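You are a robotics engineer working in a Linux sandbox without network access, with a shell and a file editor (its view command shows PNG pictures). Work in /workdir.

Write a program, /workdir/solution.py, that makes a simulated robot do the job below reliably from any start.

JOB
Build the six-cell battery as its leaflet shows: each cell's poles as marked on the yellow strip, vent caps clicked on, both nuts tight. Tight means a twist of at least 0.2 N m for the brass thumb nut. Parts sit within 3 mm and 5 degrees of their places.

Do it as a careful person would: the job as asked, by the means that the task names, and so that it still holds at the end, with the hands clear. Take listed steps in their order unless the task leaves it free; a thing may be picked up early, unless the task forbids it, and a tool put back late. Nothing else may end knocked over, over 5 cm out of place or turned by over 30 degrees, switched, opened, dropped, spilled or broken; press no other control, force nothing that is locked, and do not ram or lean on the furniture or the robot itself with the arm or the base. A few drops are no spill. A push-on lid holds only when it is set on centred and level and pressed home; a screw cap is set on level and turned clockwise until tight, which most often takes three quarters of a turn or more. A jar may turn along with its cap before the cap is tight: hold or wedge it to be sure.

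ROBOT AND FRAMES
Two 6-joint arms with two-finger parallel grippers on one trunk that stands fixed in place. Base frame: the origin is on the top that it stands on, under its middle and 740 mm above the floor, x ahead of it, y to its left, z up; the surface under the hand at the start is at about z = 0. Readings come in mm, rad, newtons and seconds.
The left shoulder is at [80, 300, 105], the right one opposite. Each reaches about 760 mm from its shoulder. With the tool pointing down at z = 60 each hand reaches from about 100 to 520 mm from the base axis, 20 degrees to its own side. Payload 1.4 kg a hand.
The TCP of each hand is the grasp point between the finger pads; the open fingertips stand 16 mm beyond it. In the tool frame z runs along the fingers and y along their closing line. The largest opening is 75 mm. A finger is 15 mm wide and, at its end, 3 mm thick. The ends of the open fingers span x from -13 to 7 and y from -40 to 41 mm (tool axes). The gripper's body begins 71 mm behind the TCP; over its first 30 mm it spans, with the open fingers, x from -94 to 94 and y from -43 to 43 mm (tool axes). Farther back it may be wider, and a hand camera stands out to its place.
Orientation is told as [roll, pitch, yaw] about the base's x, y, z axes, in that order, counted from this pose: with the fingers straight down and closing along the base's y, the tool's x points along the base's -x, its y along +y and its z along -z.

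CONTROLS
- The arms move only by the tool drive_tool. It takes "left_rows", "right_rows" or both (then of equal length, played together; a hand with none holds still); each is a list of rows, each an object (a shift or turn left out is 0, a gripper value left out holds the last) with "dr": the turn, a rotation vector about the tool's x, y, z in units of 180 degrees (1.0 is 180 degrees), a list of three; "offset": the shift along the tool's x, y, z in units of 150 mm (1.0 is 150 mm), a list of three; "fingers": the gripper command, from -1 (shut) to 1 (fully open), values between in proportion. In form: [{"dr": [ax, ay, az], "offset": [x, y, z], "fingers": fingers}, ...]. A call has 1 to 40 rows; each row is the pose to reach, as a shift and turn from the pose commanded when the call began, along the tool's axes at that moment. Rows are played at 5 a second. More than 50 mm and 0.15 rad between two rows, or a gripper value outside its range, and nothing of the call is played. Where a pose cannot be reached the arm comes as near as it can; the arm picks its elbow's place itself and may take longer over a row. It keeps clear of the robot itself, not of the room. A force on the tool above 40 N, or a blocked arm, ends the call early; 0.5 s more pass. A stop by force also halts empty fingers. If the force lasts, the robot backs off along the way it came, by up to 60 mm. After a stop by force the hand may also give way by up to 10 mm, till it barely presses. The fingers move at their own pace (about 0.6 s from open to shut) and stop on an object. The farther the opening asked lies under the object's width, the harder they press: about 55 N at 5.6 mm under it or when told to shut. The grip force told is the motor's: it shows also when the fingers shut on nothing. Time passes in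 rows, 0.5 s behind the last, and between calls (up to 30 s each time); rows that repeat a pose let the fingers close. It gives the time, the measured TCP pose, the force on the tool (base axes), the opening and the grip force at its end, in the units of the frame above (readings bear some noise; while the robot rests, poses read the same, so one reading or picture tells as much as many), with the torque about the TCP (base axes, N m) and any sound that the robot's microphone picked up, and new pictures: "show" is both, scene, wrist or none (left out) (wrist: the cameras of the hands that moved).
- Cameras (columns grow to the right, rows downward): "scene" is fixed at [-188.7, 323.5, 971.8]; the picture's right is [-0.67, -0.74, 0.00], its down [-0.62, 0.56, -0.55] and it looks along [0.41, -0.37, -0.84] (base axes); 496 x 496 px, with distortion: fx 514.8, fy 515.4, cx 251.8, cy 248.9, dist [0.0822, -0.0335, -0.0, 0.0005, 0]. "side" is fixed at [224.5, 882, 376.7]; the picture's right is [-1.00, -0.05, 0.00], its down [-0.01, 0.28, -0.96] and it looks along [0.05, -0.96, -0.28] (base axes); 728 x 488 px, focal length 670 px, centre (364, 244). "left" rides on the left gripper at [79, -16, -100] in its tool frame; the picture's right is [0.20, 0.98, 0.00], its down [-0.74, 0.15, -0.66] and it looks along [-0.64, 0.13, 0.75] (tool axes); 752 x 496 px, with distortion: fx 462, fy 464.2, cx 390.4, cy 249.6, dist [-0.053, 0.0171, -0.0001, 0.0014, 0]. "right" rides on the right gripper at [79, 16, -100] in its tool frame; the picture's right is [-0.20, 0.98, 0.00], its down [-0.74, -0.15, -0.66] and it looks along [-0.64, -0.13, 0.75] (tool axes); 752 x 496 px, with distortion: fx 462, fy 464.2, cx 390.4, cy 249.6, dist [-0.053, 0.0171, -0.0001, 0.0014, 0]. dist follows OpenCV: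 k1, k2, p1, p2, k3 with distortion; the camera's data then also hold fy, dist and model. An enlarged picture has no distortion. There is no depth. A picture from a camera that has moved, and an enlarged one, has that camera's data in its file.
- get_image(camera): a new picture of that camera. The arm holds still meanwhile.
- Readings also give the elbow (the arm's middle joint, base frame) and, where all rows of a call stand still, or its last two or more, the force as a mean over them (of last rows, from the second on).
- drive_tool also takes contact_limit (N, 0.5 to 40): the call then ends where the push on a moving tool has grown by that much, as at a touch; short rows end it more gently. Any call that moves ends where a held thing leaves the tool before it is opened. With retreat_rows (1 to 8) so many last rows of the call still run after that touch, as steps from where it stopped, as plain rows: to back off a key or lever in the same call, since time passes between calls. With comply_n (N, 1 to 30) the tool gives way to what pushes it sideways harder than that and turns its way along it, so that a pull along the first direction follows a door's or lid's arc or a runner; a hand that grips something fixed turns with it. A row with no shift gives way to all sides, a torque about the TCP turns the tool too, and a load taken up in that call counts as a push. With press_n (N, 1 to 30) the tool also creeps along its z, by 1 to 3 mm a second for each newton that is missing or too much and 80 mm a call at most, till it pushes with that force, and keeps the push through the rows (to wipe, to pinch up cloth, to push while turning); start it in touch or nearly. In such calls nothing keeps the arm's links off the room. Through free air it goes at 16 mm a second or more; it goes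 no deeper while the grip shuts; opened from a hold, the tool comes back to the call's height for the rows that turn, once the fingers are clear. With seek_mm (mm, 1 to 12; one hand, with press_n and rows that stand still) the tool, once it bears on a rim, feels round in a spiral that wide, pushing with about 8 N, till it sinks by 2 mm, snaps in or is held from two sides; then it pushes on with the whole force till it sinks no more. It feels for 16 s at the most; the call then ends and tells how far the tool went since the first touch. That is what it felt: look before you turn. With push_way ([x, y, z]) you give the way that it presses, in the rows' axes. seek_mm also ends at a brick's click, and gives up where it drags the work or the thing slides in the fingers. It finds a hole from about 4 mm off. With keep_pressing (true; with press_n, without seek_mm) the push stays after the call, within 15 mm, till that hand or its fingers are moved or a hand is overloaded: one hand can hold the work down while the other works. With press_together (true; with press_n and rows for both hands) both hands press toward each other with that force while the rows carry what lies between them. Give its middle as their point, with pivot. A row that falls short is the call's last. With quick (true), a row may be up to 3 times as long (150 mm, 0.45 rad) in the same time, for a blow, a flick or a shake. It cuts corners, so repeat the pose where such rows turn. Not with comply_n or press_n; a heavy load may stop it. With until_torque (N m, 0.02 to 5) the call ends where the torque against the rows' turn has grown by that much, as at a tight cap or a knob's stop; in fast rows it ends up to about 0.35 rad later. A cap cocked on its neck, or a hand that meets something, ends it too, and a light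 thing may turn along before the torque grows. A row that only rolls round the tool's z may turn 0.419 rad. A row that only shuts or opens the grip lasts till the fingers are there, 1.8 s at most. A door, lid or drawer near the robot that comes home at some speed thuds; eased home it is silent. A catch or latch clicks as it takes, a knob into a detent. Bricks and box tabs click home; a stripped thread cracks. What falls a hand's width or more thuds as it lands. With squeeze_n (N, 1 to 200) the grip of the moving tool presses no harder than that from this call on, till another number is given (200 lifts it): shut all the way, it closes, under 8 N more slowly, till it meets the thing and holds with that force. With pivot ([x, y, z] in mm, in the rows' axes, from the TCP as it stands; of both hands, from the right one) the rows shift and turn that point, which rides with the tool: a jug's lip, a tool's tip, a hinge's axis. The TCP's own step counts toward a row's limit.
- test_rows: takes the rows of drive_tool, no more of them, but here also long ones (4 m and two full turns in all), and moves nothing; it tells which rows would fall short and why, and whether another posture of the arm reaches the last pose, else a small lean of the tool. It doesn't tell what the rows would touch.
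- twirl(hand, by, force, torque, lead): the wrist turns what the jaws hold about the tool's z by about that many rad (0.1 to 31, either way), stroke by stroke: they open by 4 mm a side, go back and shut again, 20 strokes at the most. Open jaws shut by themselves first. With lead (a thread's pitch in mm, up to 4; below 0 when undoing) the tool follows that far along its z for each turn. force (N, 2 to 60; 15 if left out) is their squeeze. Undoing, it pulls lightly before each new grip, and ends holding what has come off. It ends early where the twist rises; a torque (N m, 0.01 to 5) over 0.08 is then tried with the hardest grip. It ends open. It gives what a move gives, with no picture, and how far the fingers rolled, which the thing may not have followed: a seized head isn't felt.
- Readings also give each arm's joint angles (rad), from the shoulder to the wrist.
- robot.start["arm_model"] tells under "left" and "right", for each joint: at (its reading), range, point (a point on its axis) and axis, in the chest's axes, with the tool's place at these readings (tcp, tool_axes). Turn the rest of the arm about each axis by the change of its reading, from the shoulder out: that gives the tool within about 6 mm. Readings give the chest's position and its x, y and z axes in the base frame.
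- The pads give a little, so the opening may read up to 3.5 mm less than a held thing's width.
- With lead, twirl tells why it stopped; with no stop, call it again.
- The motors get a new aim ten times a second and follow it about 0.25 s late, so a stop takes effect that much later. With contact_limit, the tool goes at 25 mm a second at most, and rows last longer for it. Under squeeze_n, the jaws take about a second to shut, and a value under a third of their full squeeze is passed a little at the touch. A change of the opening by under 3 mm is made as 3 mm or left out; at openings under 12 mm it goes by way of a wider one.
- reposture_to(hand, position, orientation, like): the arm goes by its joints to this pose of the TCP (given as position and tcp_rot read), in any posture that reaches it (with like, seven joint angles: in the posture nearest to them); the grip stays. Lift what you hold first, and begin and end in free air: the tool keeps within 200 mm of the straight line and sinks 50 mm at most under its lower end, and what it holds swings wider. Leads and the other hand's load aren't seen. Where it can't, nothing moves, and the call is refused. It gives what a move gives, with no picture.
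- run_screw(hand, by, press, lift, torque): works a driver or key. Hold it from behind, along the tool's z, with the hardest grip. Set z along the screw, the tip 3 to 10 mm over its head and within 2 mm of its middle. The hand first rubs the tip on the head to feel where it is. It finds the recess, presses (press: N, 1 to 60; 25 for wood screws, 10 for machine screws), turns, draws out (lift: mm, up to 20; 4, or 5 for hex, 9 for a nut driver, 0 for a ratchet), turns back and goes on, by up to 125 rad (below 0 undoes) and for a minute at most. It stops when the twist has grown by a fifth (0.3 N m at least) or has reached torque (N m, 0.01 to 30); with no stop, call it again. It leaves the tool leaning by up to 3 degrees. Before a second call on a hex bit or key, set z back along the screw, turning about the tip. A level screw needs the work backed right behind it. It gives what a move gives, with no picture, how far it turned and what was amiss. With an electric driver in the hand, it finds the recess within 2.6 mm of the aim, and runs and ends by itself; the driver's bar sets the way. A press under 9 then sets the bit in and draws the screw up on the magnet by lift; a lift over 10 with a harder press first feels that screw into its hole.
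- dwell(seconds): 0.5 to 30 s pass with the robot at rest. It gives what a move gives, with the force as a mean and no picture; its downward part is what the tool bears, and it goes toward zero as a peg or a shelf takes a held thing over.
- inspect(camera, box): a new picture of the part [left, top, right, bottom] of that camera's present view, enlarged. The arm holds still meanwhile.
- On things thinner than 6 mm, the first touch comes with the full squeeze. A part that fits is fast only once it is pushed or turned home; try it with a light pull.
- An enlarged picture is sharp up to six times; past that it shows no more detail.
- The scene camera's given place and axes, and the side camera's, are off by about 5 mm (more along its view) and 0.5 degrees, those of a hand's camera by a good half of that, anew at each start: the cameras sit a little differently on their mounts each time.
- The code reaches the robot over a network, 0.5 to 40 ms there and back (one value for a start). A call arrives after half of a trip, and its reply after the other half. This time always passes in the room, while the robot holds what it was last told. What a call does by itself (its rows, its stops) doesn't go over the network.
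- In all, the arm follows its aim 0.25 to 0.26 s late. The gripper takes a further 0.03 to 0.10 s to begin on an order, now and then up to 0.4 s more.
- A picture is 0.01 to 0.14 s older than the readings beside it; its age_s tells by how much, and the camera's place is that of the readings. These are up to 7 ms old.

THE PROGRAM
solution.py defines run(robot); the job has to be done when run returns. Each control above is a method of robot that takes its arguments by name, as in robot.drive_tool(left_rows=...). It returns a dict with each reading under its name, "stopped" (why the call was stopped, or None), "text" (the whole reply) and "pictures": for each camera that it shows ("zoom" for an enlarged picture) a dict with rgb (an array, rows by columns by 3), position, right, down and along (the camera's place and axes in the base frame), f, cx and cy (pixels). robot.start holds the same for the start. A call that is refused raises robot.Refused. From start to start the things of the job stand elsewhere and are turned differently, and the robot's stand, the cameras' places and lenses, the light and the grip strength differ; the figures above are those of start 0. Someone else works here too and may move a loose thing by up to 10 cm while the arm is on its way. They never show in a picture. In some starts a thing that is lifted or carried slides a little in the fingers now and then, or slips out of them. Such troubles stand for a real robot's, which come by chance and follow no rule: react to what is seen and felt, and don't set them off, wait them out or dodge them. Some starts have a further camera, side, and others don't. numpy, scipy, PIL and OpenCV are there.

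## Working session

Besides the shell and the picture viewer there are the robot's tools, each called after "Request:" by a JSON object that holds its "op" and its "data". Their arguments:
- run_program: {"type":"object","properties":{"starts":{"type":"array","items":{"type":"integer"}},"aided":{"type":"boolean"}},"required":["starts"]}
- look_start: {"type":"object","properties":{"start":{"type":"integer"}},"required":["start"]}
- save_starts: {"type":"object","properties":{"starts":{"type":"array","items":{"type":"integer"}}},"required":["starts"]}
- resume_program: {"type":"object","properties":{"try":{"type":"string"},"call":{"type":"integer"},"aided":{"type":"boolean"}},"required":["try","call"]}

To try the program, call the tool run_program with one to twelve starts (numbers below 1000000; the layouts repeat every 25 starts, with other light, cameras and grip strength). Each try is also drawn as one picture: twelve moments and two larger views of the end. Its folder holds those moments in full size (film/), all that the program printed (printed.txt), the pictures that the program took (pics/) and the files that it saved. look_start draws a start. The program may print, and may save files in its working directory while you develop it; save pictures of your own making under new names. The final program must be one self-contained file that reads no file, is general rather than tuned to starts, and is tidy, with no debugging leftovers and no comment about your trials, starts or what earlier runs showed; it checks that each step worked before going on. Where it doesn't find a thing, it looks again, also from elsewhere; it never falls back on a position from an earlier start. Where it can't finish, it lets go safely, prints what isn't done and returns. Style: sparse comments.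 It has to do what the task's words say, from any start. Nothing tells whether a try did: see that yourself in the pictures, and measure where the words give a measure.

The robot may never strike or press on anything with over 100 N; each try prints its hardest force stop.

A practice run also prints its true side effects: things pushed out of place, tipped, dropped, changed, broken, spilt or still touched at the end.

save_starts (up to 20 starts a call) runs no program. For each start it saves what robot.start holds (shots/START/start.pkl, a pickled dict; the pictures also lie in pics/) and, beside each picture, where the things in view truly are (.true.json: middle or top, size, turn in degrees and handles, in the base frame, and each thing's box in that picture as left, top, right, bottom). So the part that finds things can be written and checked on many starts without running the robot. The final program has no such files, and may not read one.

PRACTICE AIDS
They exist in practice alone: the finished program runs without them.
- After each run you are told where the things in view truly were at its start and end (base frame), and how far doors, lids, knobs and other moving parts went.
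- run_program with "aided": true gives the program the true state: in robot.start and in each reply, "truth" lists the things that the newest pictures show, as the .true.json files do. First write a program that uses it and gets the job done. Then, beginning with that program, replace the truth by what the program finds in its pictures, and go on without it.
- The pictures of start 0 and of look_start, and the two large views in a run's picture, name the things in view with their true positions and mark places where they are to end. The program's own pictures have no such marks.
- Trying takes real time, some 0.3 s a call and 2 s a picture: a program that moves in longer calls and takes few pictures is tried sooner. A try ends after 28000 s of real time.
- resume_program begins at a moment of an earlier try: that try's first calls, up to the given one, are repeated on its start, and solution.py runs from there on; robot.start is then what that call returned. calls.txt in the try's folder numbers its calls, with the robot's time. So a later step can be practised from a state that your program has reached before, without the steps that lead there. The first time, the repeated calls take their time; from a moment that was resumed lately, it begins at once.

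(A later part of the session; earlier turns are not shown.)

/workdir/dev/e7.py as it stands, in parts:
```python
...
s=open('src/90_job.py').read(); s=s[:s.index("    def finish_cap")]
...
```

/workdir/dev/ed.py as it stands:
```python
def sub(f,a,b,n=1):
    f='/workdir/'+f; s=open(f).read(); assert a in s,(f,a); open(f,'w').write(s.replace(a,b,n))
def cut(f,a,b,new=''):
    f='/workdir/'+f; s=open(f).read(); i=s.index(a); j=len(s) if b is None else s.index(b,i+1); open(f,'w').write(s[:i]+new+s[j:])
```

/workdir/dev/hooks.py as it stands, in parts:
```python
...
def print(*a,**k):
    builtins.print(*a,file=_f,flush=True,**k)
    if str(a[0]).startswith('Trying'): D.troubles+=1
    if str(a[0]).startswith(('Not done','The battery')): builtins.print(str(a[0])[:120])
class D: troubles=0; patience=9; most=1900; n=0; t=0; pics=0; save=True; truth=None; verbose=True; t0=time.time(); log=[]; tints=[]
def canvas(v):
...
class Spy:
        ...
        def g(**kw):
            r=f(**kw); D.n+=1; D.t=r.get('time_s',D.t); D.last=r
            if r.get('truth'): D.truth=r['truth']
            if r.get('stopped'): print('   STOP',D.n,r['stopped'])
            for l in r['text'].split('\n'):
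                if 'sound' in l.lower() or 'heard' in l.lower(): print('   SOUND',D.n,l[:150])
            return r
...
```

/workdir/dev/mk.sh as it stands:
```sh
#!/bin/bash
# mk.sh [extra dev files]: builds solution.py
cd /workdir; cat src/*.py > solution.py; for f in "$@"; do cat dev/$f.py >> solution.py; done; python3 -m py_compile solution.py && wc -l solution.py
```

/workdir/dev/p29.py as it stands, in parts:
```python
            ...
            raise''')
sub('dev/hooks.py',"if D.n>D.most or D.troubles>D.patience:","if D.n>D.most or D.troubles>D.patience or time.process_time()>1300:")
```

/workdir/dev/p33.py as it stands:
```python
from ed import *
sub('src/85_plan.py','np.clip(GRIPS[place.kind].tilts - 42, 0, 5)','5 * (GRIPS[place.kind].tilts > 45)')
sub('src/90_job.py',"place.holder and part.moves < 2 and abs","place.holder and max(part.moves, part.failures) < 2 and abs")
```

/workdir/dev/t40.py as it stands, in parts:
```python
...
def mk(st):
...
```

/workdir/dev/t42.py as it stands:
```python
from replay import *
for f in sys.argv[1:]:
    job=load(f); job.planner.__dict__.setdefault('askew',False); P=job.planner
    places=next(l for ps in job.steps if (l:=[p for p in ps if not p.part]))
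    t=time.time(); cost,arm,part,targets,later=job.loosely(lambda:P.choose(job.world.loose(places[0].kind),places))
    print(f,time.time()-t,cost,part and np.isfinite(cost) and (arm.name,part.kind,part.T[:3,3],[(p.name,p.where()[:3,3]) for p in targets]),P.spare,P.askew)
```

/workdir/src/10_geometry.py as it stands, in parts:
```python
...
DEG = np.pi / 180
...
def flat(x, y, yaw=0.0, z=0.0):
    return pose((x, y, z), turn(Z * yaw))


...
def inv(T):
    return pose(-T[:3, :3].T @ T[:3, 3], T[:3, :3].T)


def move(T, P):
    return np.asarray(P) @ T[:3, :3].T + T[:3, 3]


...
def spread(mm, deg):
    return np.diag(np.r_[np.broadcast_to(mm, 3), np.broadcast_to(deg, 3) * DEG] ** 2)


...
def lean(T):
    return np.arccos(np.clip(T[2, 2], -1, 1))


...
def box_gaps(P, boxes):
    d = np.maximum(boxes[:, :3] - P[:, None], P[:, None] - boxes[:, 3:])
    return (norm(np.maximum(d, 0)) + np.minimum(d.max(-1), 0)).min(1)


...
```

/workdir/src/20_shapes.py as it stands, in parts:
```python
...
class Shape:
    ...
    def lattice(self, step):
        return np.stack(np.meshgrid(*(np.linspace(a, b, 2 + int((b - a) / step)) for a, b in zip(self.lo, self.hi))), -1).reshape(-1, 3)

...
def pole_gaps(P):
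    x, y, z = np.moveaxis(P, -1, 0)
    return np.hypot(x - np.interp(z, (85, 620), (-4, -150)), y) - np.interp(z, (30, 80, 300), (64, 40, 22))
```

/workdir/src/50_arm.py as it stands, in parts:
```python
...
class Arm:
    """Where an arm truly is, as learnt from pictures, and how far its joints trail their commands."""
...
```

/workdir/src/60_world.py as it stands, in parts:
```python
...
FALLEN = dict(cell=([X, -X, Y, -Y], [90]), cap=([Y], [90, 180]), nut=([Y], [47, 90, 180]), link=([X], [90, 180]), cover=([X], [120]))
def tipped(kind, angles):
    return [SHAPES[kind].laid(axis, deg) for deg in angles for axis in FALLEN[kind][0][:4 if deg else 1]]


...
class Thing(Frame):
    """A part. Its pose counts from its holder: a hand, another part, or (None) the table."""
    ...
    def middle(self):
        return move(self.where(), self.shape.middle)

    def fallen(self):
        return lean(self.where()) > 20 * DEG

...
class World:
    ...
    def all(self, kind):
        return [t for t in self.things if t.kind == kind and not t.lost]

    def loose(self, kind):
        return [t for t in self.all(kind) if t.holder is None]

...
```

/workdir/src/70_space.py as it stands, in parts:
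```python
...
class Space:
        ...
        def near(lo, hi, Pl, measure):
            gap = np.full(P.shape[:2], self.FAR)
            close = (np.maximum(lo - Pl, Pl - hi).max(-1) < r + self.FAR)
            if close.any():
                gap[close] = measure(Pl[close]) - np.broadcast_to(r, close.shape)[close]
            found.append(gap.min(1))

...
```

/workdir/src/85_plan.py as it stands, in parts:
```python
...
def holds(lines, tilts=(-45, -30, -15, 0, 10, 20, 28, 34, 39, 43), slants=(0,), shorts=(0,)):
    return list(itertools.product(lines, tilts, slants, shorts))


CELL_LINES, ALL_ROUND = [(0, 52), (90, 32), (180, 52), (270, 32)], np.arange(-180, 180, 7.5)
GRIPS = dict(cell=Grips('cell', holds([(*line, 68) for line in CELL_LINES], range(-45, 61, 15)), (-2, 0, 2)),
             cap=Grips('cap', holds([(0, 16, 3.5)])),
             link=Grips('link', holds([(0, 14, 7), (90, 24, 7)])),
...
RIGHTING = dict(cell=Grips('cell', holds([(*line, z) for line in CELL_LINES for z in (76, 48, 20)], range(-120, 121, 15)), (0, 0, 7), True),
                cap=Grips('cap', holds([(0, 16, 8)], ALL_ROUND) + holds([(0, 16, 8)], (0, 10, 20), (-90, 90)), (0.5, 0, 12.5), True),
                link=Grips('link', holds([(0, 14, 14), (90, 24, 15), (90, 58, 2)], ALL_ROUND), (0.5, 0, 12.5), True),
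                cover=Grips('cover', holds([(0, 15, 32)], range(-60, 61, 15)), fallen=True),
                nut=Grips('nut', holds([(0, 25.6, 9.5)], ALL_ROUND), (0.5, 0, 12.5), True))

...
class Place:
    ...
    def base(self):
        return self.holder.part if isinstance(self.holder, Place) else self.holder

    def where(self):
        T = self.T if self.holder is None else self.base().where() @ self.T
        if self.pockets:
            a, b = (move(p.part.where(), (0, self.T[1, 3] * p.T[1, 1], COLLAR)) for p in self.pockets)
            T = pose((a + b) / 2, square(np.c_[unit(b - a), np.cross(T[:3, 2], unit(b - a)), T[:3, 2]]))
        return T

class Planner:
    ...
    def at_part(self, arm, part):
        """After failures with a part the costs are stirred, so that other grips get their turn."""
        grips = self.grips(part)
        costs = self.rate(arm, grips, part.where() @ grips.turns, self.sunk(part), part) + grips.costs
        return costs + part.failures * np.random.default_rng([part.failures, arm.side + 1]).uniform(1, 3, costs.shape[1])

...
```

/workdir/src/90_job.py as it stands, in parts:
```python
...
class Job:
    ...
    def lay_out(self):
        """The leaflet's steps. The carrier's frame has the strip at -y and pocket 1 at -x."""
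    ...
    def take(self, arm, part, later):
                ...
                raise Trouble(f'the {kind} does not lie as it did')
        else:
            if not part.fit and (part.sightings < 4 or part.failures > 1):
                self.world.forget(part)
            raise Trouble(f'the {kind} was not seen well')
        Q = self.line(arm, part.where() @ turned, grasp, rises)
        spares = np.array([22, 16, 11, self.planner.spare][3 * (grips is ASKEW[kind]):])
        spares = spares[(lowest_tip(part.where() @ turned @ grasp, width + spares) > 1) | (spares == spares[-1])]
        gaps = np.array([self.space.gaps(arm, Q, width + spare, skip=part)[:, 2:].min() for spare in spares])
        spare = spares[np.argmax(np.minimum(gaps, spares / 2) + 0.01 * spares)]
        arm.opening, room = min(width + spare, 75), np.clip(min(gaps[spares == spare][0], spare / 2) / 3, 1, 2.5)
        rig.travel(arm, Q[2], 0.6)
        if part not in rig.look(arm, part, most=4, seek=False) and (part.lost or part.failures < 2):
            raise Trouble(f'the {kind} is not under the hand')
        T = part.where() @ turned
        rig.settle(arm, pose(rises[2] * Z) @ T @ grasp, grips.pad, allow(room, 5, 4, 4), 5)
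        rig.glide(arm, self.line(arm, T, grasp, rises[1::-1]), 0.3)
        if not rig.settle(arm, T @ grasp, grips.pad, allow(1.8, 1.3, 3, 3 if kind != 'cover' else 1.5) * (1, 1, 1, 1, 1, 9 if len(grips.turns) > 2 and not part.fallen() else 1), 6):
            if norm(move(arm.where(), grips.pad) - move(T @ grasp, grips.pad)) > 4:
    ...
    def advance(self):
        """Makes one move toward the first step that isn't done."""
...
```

View /workdir/dev/m1.png

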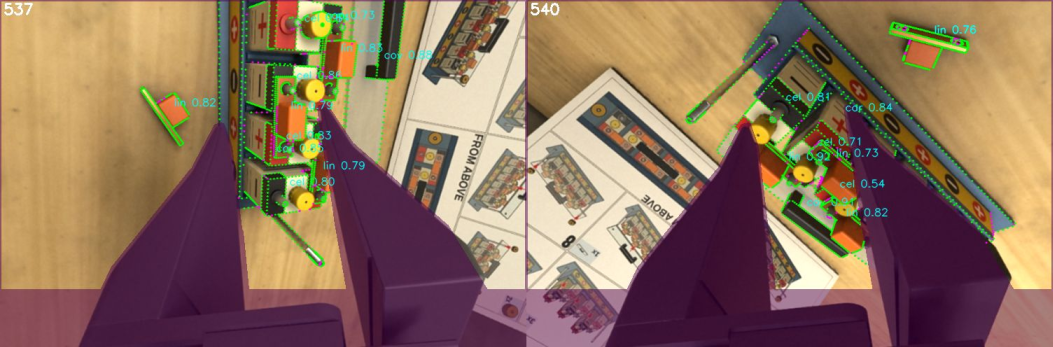

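```bash
cd /workdir; export OMP_NUM_THREADS=1; cat > dev/t86.py <<'E'
from t40 import *
import t40
def stage(st,kind):
    job=mk(st); W=job.world; W.strip=9; W.marks[0]=9*(-1)**np.arange(6); job.rig.view_from_above=lambda *a,**k:None; job.lay_out()
    src=[t.middle() for t in W.loose(kind)] or [t.middle() for t in W.loose('cap')]
    for places in job.steps:
        for k in places:
            if k.kind==kind and places is not job.steps[0] and places is not job.steps[3]: break
            t=(W.loose(k.kind) or [None])[0]
            if t is None: t=Thing(job.belief,k.kind,np.eye(4),spread(1,1)); W.things.append(t)
            t.holder=k.base(); t.T=inv(t.holder.where())@k.where(); k.part=t
        else: continue
        break
    for t in W.loose(kind)[:1]: W.things.remove(t)
    return job,src,places
kind=sys.argv[1]; N=int(sys.argv[2]); rng=np.random.default_rng(5); bad=tot=0
for st in sys.argv[3:]:
    job,src,places=stage(st,kind); W,P=job.world,job.planner
    part=Thing(job.belief,kind,np.eye(4),spread(1,1)); others=list(W.things); W.things.append(part); n=0
    while n<N:
        a,b=src[rng.integers(len(src))],places[rng.integers(len(places))].where()[:3,3]
        p=(a+(b-a)*rng.uniform(0,1))[:2]+rng.normal(0,30,2)
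        rests=tipped(kind,[0]+[d for d in FALLEN[kind][1]]); rest=rests[rng.integers(len(rests))]; yaw=rng.uniform(0,7)
        part.T=flat(*p,yaw)@rest; Pw=move(part.T,part.shape.lattice(6))
        if min(box_gaps(move(inv(t.where()),Pw),t.shape.hull).min() for t in others)<1: continue
        if box_gaps(abs(np.where(Y,abs(Pw),Pw)-(60,300,0)),Arm.FOOT).min()<1 or pole_gaps(Pw).min()<1: continue
        n+=1; tot+=1; ok=False
        for spare,askew in ((8,0),(4,0),(6,1),(1,0),(1,1)):
            if askew and part.fallen() and not hasattr(P,'FALLEN_ASKEW'): continue
            P.spare,P.askew=spare,askew
            if any(np.isfinite(P.at_part(arm,part)).any() for arm in job.rig.arms): ok=True; break
        if not ok:
            bad+=1; c=W.all('carrier')[0]; near=min(others,key=lambda t:box_gaps(move(inv(t.where()),Pw),t.shape.hull).min())
            print('BAD',st,kind,p.round(),'lean',round(lean(rest)/DEG),'yaw',round(yaw/DEG),'rel carrier',move(inv(c.where()),part.middle())[:2].round(),near.kind,box_gaps(move(inv(near.where()),Pw),near.shape.hull).min().round(),flush=True)
print(kind,'bad',bad,'of',tot)
E
(for k in link nut; do PYTHONPATH=$PYTHONPATH:dev python3 dev/t86.py $k 20 23 2 12 17 9 20; done > /tmp/a.txt 2>&1) & (for k in cap cell; do PYTHONPATH=$PYTHONPATH:dev python3 dev/t86.py $k 20 23 2 12 17 9 20; done > /tmp/b.txt 2>&1); wait; cat /tmp/a.txt /tmp/b.txt
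```

```text
BAD 12 link [ 242. -222.] lean 90 yaw 117 rel carrier [190. -36.] carrier 3.0
BAD 17 link [ 157. -279.] lean 90 yaw 260 rel carrier [106. 242.] link 27.0
BAD 20 link [ 425. -271.] lean 90 yaw 82 rel carrier [174.  76.] link 11.0
link bad 3 of 120
BAD 23 nut [ 265. -153.] lean 180 yaw 344 rel carrier [-24. -68.] carrier 12.0
BAD 2 nut [ 607. -573.] lean 90 yaw 383 rel carrier [360. 205.] leaflet 66.0
BAD 2 nut [ 406. -143.] lean 47 yaw 380 rel carrier [-91.  57.] carrier 5.0
BAD 2 nut [ 603. -553.] lean 180 yaw 27 rel carrier [340. 203.] leaflet 44.0
BAD 2 nut [ 462. -217.] lean 90 yaw 171 rel carrier [-11. 104.] carrier 53.0
BAD 9 nut [ 412. -392.] lean 90 yaw 158 rel carrier [-115.  -65.] carrier 14.0
BAD 20 nut [ 355. -279.] lean 180 yaw 355 rel carrier [178.   5.] carrier 8.0
BAD 20 nut [ 435. -211.] lean 90 yaw 186 rel carrier [114.  89.] carrier 41.0
nut bad 8 of 120
BAD 2 cap [ 621. -504.] lean 180 yaw 78 rel carrier [294. 227.] leaflet 3.0
BAD 12 cap [   0. -275.] lean 90 yaw 235 rel carrier [ 252. -275.] cap 2.0
BAD 17 cap [  30. -419.] lean 90 yaw 152 rel carrier [240. 375.] cap 11.0
cap bad 3 of 120
BAD 9 cell [474. -73.] lean 90 yaw 300 rel carrier [209. -93.] cell 1.0
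cell bad 1 of 120
```

```bash
cd /workdir; export OMP_NUM_THREADS=1; cat > dev/p34.py <<'E'
from ed import *
sub('src/85_plan.py','''CELL_LINES, ALL_ROUND = [(0, 52), (90, 32), (180, 52), (270, 32)], np.arange(-180, 180, 7.5)
''','''CELL_LINES, ALL_ROUND = [(0, 52), (90, 32), (180, 52), (270, 32)], np.arange(-180, 180, 7.5)
END_ON = dict(tilts=range(-18, 43, 6), slants=(-90, 90))
''')
sub('src/85_plan.py',"holds([(0, 16, 8)], (0, 10, 20), (-90, 90))","holds([(90, 16, 8)], **END_ON)")
sub('src/85_plan.py',"(90, 58, 2)], ALL_ROUND), (0.5","(90, 58, 2)], ALL_ROUND) + holds([(0, 23, 11.5)], **END_ON),\n                           (0.5")
sub('src/85_plan.py',"holds([(0, 25.6, 9.5)], ALL_ROUND), (0.5","holds([(0, 25.6, 9.5)], ALL_ROUND) + holds([(90, 16, 8)], **END_ON), (0.5")
sub('src/90_job.py','''        gaps = np.array([self.space.gaps(arm, Q, width + spare, skip=part)[:, 2:].min() for spare in spares])
        spare = spares[np.argmax(np.minimum(gaps, spares / 2) + 0.01 * spares)]
''','''        gaps = np.array([self.space.gaps(arm, Q, width + spare, skip=part).min(0) for spare in spares])
        own, gaps = gaps[:, 0], gaps[:, 2:].min(1)
        spare = spares[np.argmax(np.minimum(gaps, spares / 2) + 2 * np.minimum(own, 5) + 0.01 * spares)]
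''')
sub('dev/hooks.py',"patience=9;","patience=30;")
E
cd dev; python3 p34.py; cd ..; dev/mk.sh hooks r_job;  time PYTHONPATH=$PYTHONPATH:dev python3 dev/t42.py runs/046_start198/job0542.pkl; (PYTHONPATH=$PYTHONPATH:dev python3 dev/t86.py link 20 23 2 12 17 9 20 > /tmp/a.txt 2>&1) & (PYTHONPATH=$PYTHONPATH:dev python3 dev/t86.py nut 20 23 2 12 17 9 20 > /tmp/b.txt 2>&1); wait; cat /tmp/a.txt /tmp/b.txt;  awk '/RECOVER 193/{f=1} f{print; n++} n>110{exit}' runs/046_start192/log.txt | grep -v "look\|settle" | cut -c1-150 | head -24
```

```text
2671 solution.py
runs/046_start198/job0542.pkl 11.149125576019287 1.6992097758081002 ('right', 'link', array([ 245.73, -240.29,    7.  ]), [('a free spot', array([213.09,  11.28,   7.  ]))]) 8.0 False
link bad 0 of 120
BAD 23 nut [ 265. -153.] lean 180 yaw 344 rel carrier [-24. -68.] carrier 12.0
BAD 2 nut [ 607. -573.] lean 90 yaw 383 rel carrier [360. 205.] leaflet 66.0
BAD 2 nut [ 406. -143.] lean 47 yaw 380 rel carrier [-91.  57.] carrier 5.0
BAD 2 nut [ 603. -553.] lean 180 yaw 27 rel carrier [340. 203.] leaflet 44.0
BAD 20 nut [ 355. -279.] lean 180 yaw 355 rel carrier [178.   5.] carrier 8.0
nut bad 5 of 120
RECOVER 193 400.6 [('left', array([345., 122.,  72.]), 48.0)]
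   found cell [415. 220.] z 26 up [-0. -1. -0.] 0.67 call 195
ADVANCE 195 t=403 cpu=134 done 3 things 22
  choose 195-195 5.6s cost -13.8 left cell at [455. 255.] -> [('a free spot', 260.0, 170.0, 0)]
  hold 201-201 0.0s w 31.6 q [-0.56  0.13  2.16  0.5   0.78  1.19]
  take 195-203 1.5s w 31.6 in hand [-54.76  -0.15  61.05] [ 0.71 -0.   -0.7 ]
  check 211-213 0.6s a free spot off [1.06 0.   0.   0.69] rel [ 0.96 -0.45  0.  ]
ADVANCE 213 t=443 cpu=142 done 3 things 22
  choose 213-213 3.7s cost -10.7 left cell at [400.  94.] -> [('a free spot', 367.0, 169.0, 10)]
  hold 221-221 0.0s w 51.8 q [-0.21  0.78  1.2   1.24 -0.17  1.09]
  take 213-223 0.9s w 51.8 in hand [74.57  0.55 26.59] [-0.97 -0.01 -0.25]
  check 231-233 0.2s a free spot off [ 9.57 -0.89 10.    0.01] rel [ 9.57 -0.11 -0.89]
ADVANCE 233 t=483 cpu=148 done 3 things 22
  choose 233-233 0.5s cost 2.1 left cell at [260. 169.] -> ['cell 2', 'cell 4', 'cell 6']
  hold 240-240 0.0s w 51.8 q [-0.61 -0.22  2.16  0.95 -0.11 -0.63]
  take 233-242 1.7s w 51.8 in hand [20.29 -0.99 82.82] [-0.27  0.01 -0.96]
Trying again: no free way for the left arm
RECOVER 242 496.7 [('left', array([260., 172., 203.]), 51.8)]
ADVANCE 244 t=510 cpu=161 done 3 things 22
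Trying again: no free way for the left arm
RECOVER 244 509.5 [('left', array([246., 181., 254.]), 51.8)]
ADVANCE 246 t=520 cpu=170 done 3 things 22
  check 254-256 0.6s a free spot off [1.43 0.   0.01 0.25] rel [-1.36 -0.44  0.  ]
ADVANCE 256 t=538 cpu=175 done 3 things 22
real	0m13.156s
user	0m6.942s
sys	0m6.196s
```

```bash
cd /workdir; export OMP_NUM_THREADS=1; cat dev/replay.py | head -40; cat > dev/t87.py <<'E'
from replay import *
job=load('runs/046_start192/job0244.pkl'); arm=job.rig.arms[0]
old=Space.route
def route(s,arm,goal,level=True):
    try: r=old(s,arm,goal,level); print('ok',level,r[1]); raise SystemExit
    except Trouble:
        load=arm.held and move(arm.held.T,arm.held.shape.skin)
        print('NOWAY',arm.name,arm.held and arm.held.kind,arm.q,goal,'\n',s.gaps(arm,np.array([arm.q,goal]),max(arm.opening,arm.width),load))
        for t in np.linspace(0,1,12):
            q=arm.q+(goal-arm.q)*t; g=s.gaps(arm,q,max(arm.opening,arm.width),load)[0]; print(arm.where(q)[:3,3],g[:5],g[5:].min(), arm.held and lean(arm.where(q)@arm.held.T)/DEG)
        raise SystemExit
Space.route=route
job.advance()
E
PYTHONPATH=$PYTHONPATH:dev python3 dev/t87.py; grep -n "MARGINS" src/70_space.py | head -2
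```

```text
from lib import *
import json
class Fake:
    def __init__(s,d):
        s.d=d; calls=[l.split() for l in open(d+'/calls.txt') if l.split()[0].isdigit()]
        s.log=ld(d+'/log.pkl'); first=s.log[0]['n']
        ns=[int(c[0]) for c in calls if c[3] in('get_image','inspect') and int(c[0])>=first-1]
        fs=sorted(glob.glob(d+'/pics/*.png'),key=lambda f:int(os.path.basename(f).split('_')[0])); fs=[f for f in fs if not os.path.basename(f).startswith('000')]
        s.files=dict(zip(ns[::-1],fs[::-1])); s.n=None
    def shot(s):
        f=s.files[s.n]; j=json.load(open(f[:-4]+'.json')); j['rgb']=cv2.imread(f)[:,:,::-1]; return j
    def get_image(s,camera): return dict(pictures={camera:s.shot()})
    def inspect(s,camera,box): return dict(pictures=dict(zoom=s.shot()))
    def goto(s,job,n):
        s.n=n; job.rig.robot=s; last=None
        for a in job.rig.arms:
            e=[l for l in s.log if l['arm']==a.name and l['n']<n]
            if e:
                if abs(a.q-e[-1]['q']).max()>2e-4: a.slack.fade(0.); a.slack.T=np.eye(4); a.slack.loosen(a.SLACK)
                a.q,a.width=e[-1]['q'],e[-1]['w']
        name=os.path.basename(s.files[n])[:-4].split('_',1)[1]
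        return {a.name:a for a in job.rig.arms}.get(name)
def load(f):
    job,n=ldz(f)
    for t in job.world.things: t.shape=SHAPES[t.kind]; t.__dict__.setdefault('misses',0); t.__dict__.setdefault('sightings',5)
    job.world.__dict__.setdefault('upsets',[])
    for a in job.rig.arms: a.__dict__.setdefault('adrift',False); a.__dict__.setdefault('refused',[])
    return job
ok True 1.0
10:    FAR, MARGINS, UPRIGHT = 40.0, (18, 13, 10, 8, 5), 26 * DEG
90:        for batch, margin in enumerate(self.MARGINS):
```

```bash
cd /workdir; ls; ls dev | tr '\n' ' '; cat dev/mk.sh; wc -l src/*.py; ls runs | tail -15
```

```text
__pycache__
bak
dev
pics
runs
shots
solution.py
src
start0
armerr.pkl col1.py col2.py colours.pkl dims1.py dims2.py dims3.py e1.py e10.py e11.py e2.py e3.py e4.py e5.py e6.py e7.py e8.py e9.py ed.py ex0.py ex1.py fin0.py fin1.py hooks.py kin0.py leaf.py lib.py ls.py m1.png m2.png mk.sh mont.py mounts.pkl o1.txt o2.txt p1.py p10.py p11.py p12.py p13.py p14.py p15.py p16.py p17.py p18.py p19.py p2.py p20.py p21.py p22.py p23.py p24.py p25.py p26.py p27.py p28.py p29.py p3.py p30.py p31.py p32.py p33.py p34.py p4.py p5.py p6.py p7.py p8.py p9.py pk.py plot.py r_drop.py r_job.py r_probe.py r_res.py r_self.py r_survey.py r_under.py replay.py self.pkl self2.pkl self3.pkl st.py sum.sh t1.py t10.py t11.py t12.py t13.py t14.py t15.py t16.py t17.py t18.py t19.py t2.py t20.py t21.py t22.py t23.py t3.py t30.py t31.py t32.py t4.py t40.py t41.py t42.py t43.py t44.py t45.py t46.py t47.py t48.py t49.py t5.py t50.py t51.py t52.py t53.py t54.py t55.py t56.py t57.py t58.py t59.py t6.py t60.py t61.py t62.py t63.py t64.py t65.py t66.py t67.py t68.py t69.py t7.py t70.py t71.py t72.py t73.py t74.py t75.py t76.py t8.py t80.py t81.py t82.py t83.py t84.py t85.py t86.py t87.py t9.py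 tints.py top.py v0.py vs.py why.py #!/bin/bash
# mk.sh [extra dev files]: builds solution.py
cd /workdir; cat src/*.py > solution.py; for f in "$@"; do cat dev/$f.py >> solution.py; done; python3 -m py_compile solution.py && wc -l solution.py
   180 src/10_geometry.py
   281 src/20_shapes.py
   246 src/30_view.py
    95 src/40_belief.py
   206 src/50_arm.py
   354 src/60_world.py
   117 src/70_space.py
   262 src/80_rig.py
   262 src/85_plan.py
   527 src/90_job.py
  2530 total
044_start171
044_start172
044_start173
045_start175
045_start176
045_start178
045_start187
045_start188
045_start189
046_start180
046_start181
046_start192
046_start195
046_start198
046_start199
```

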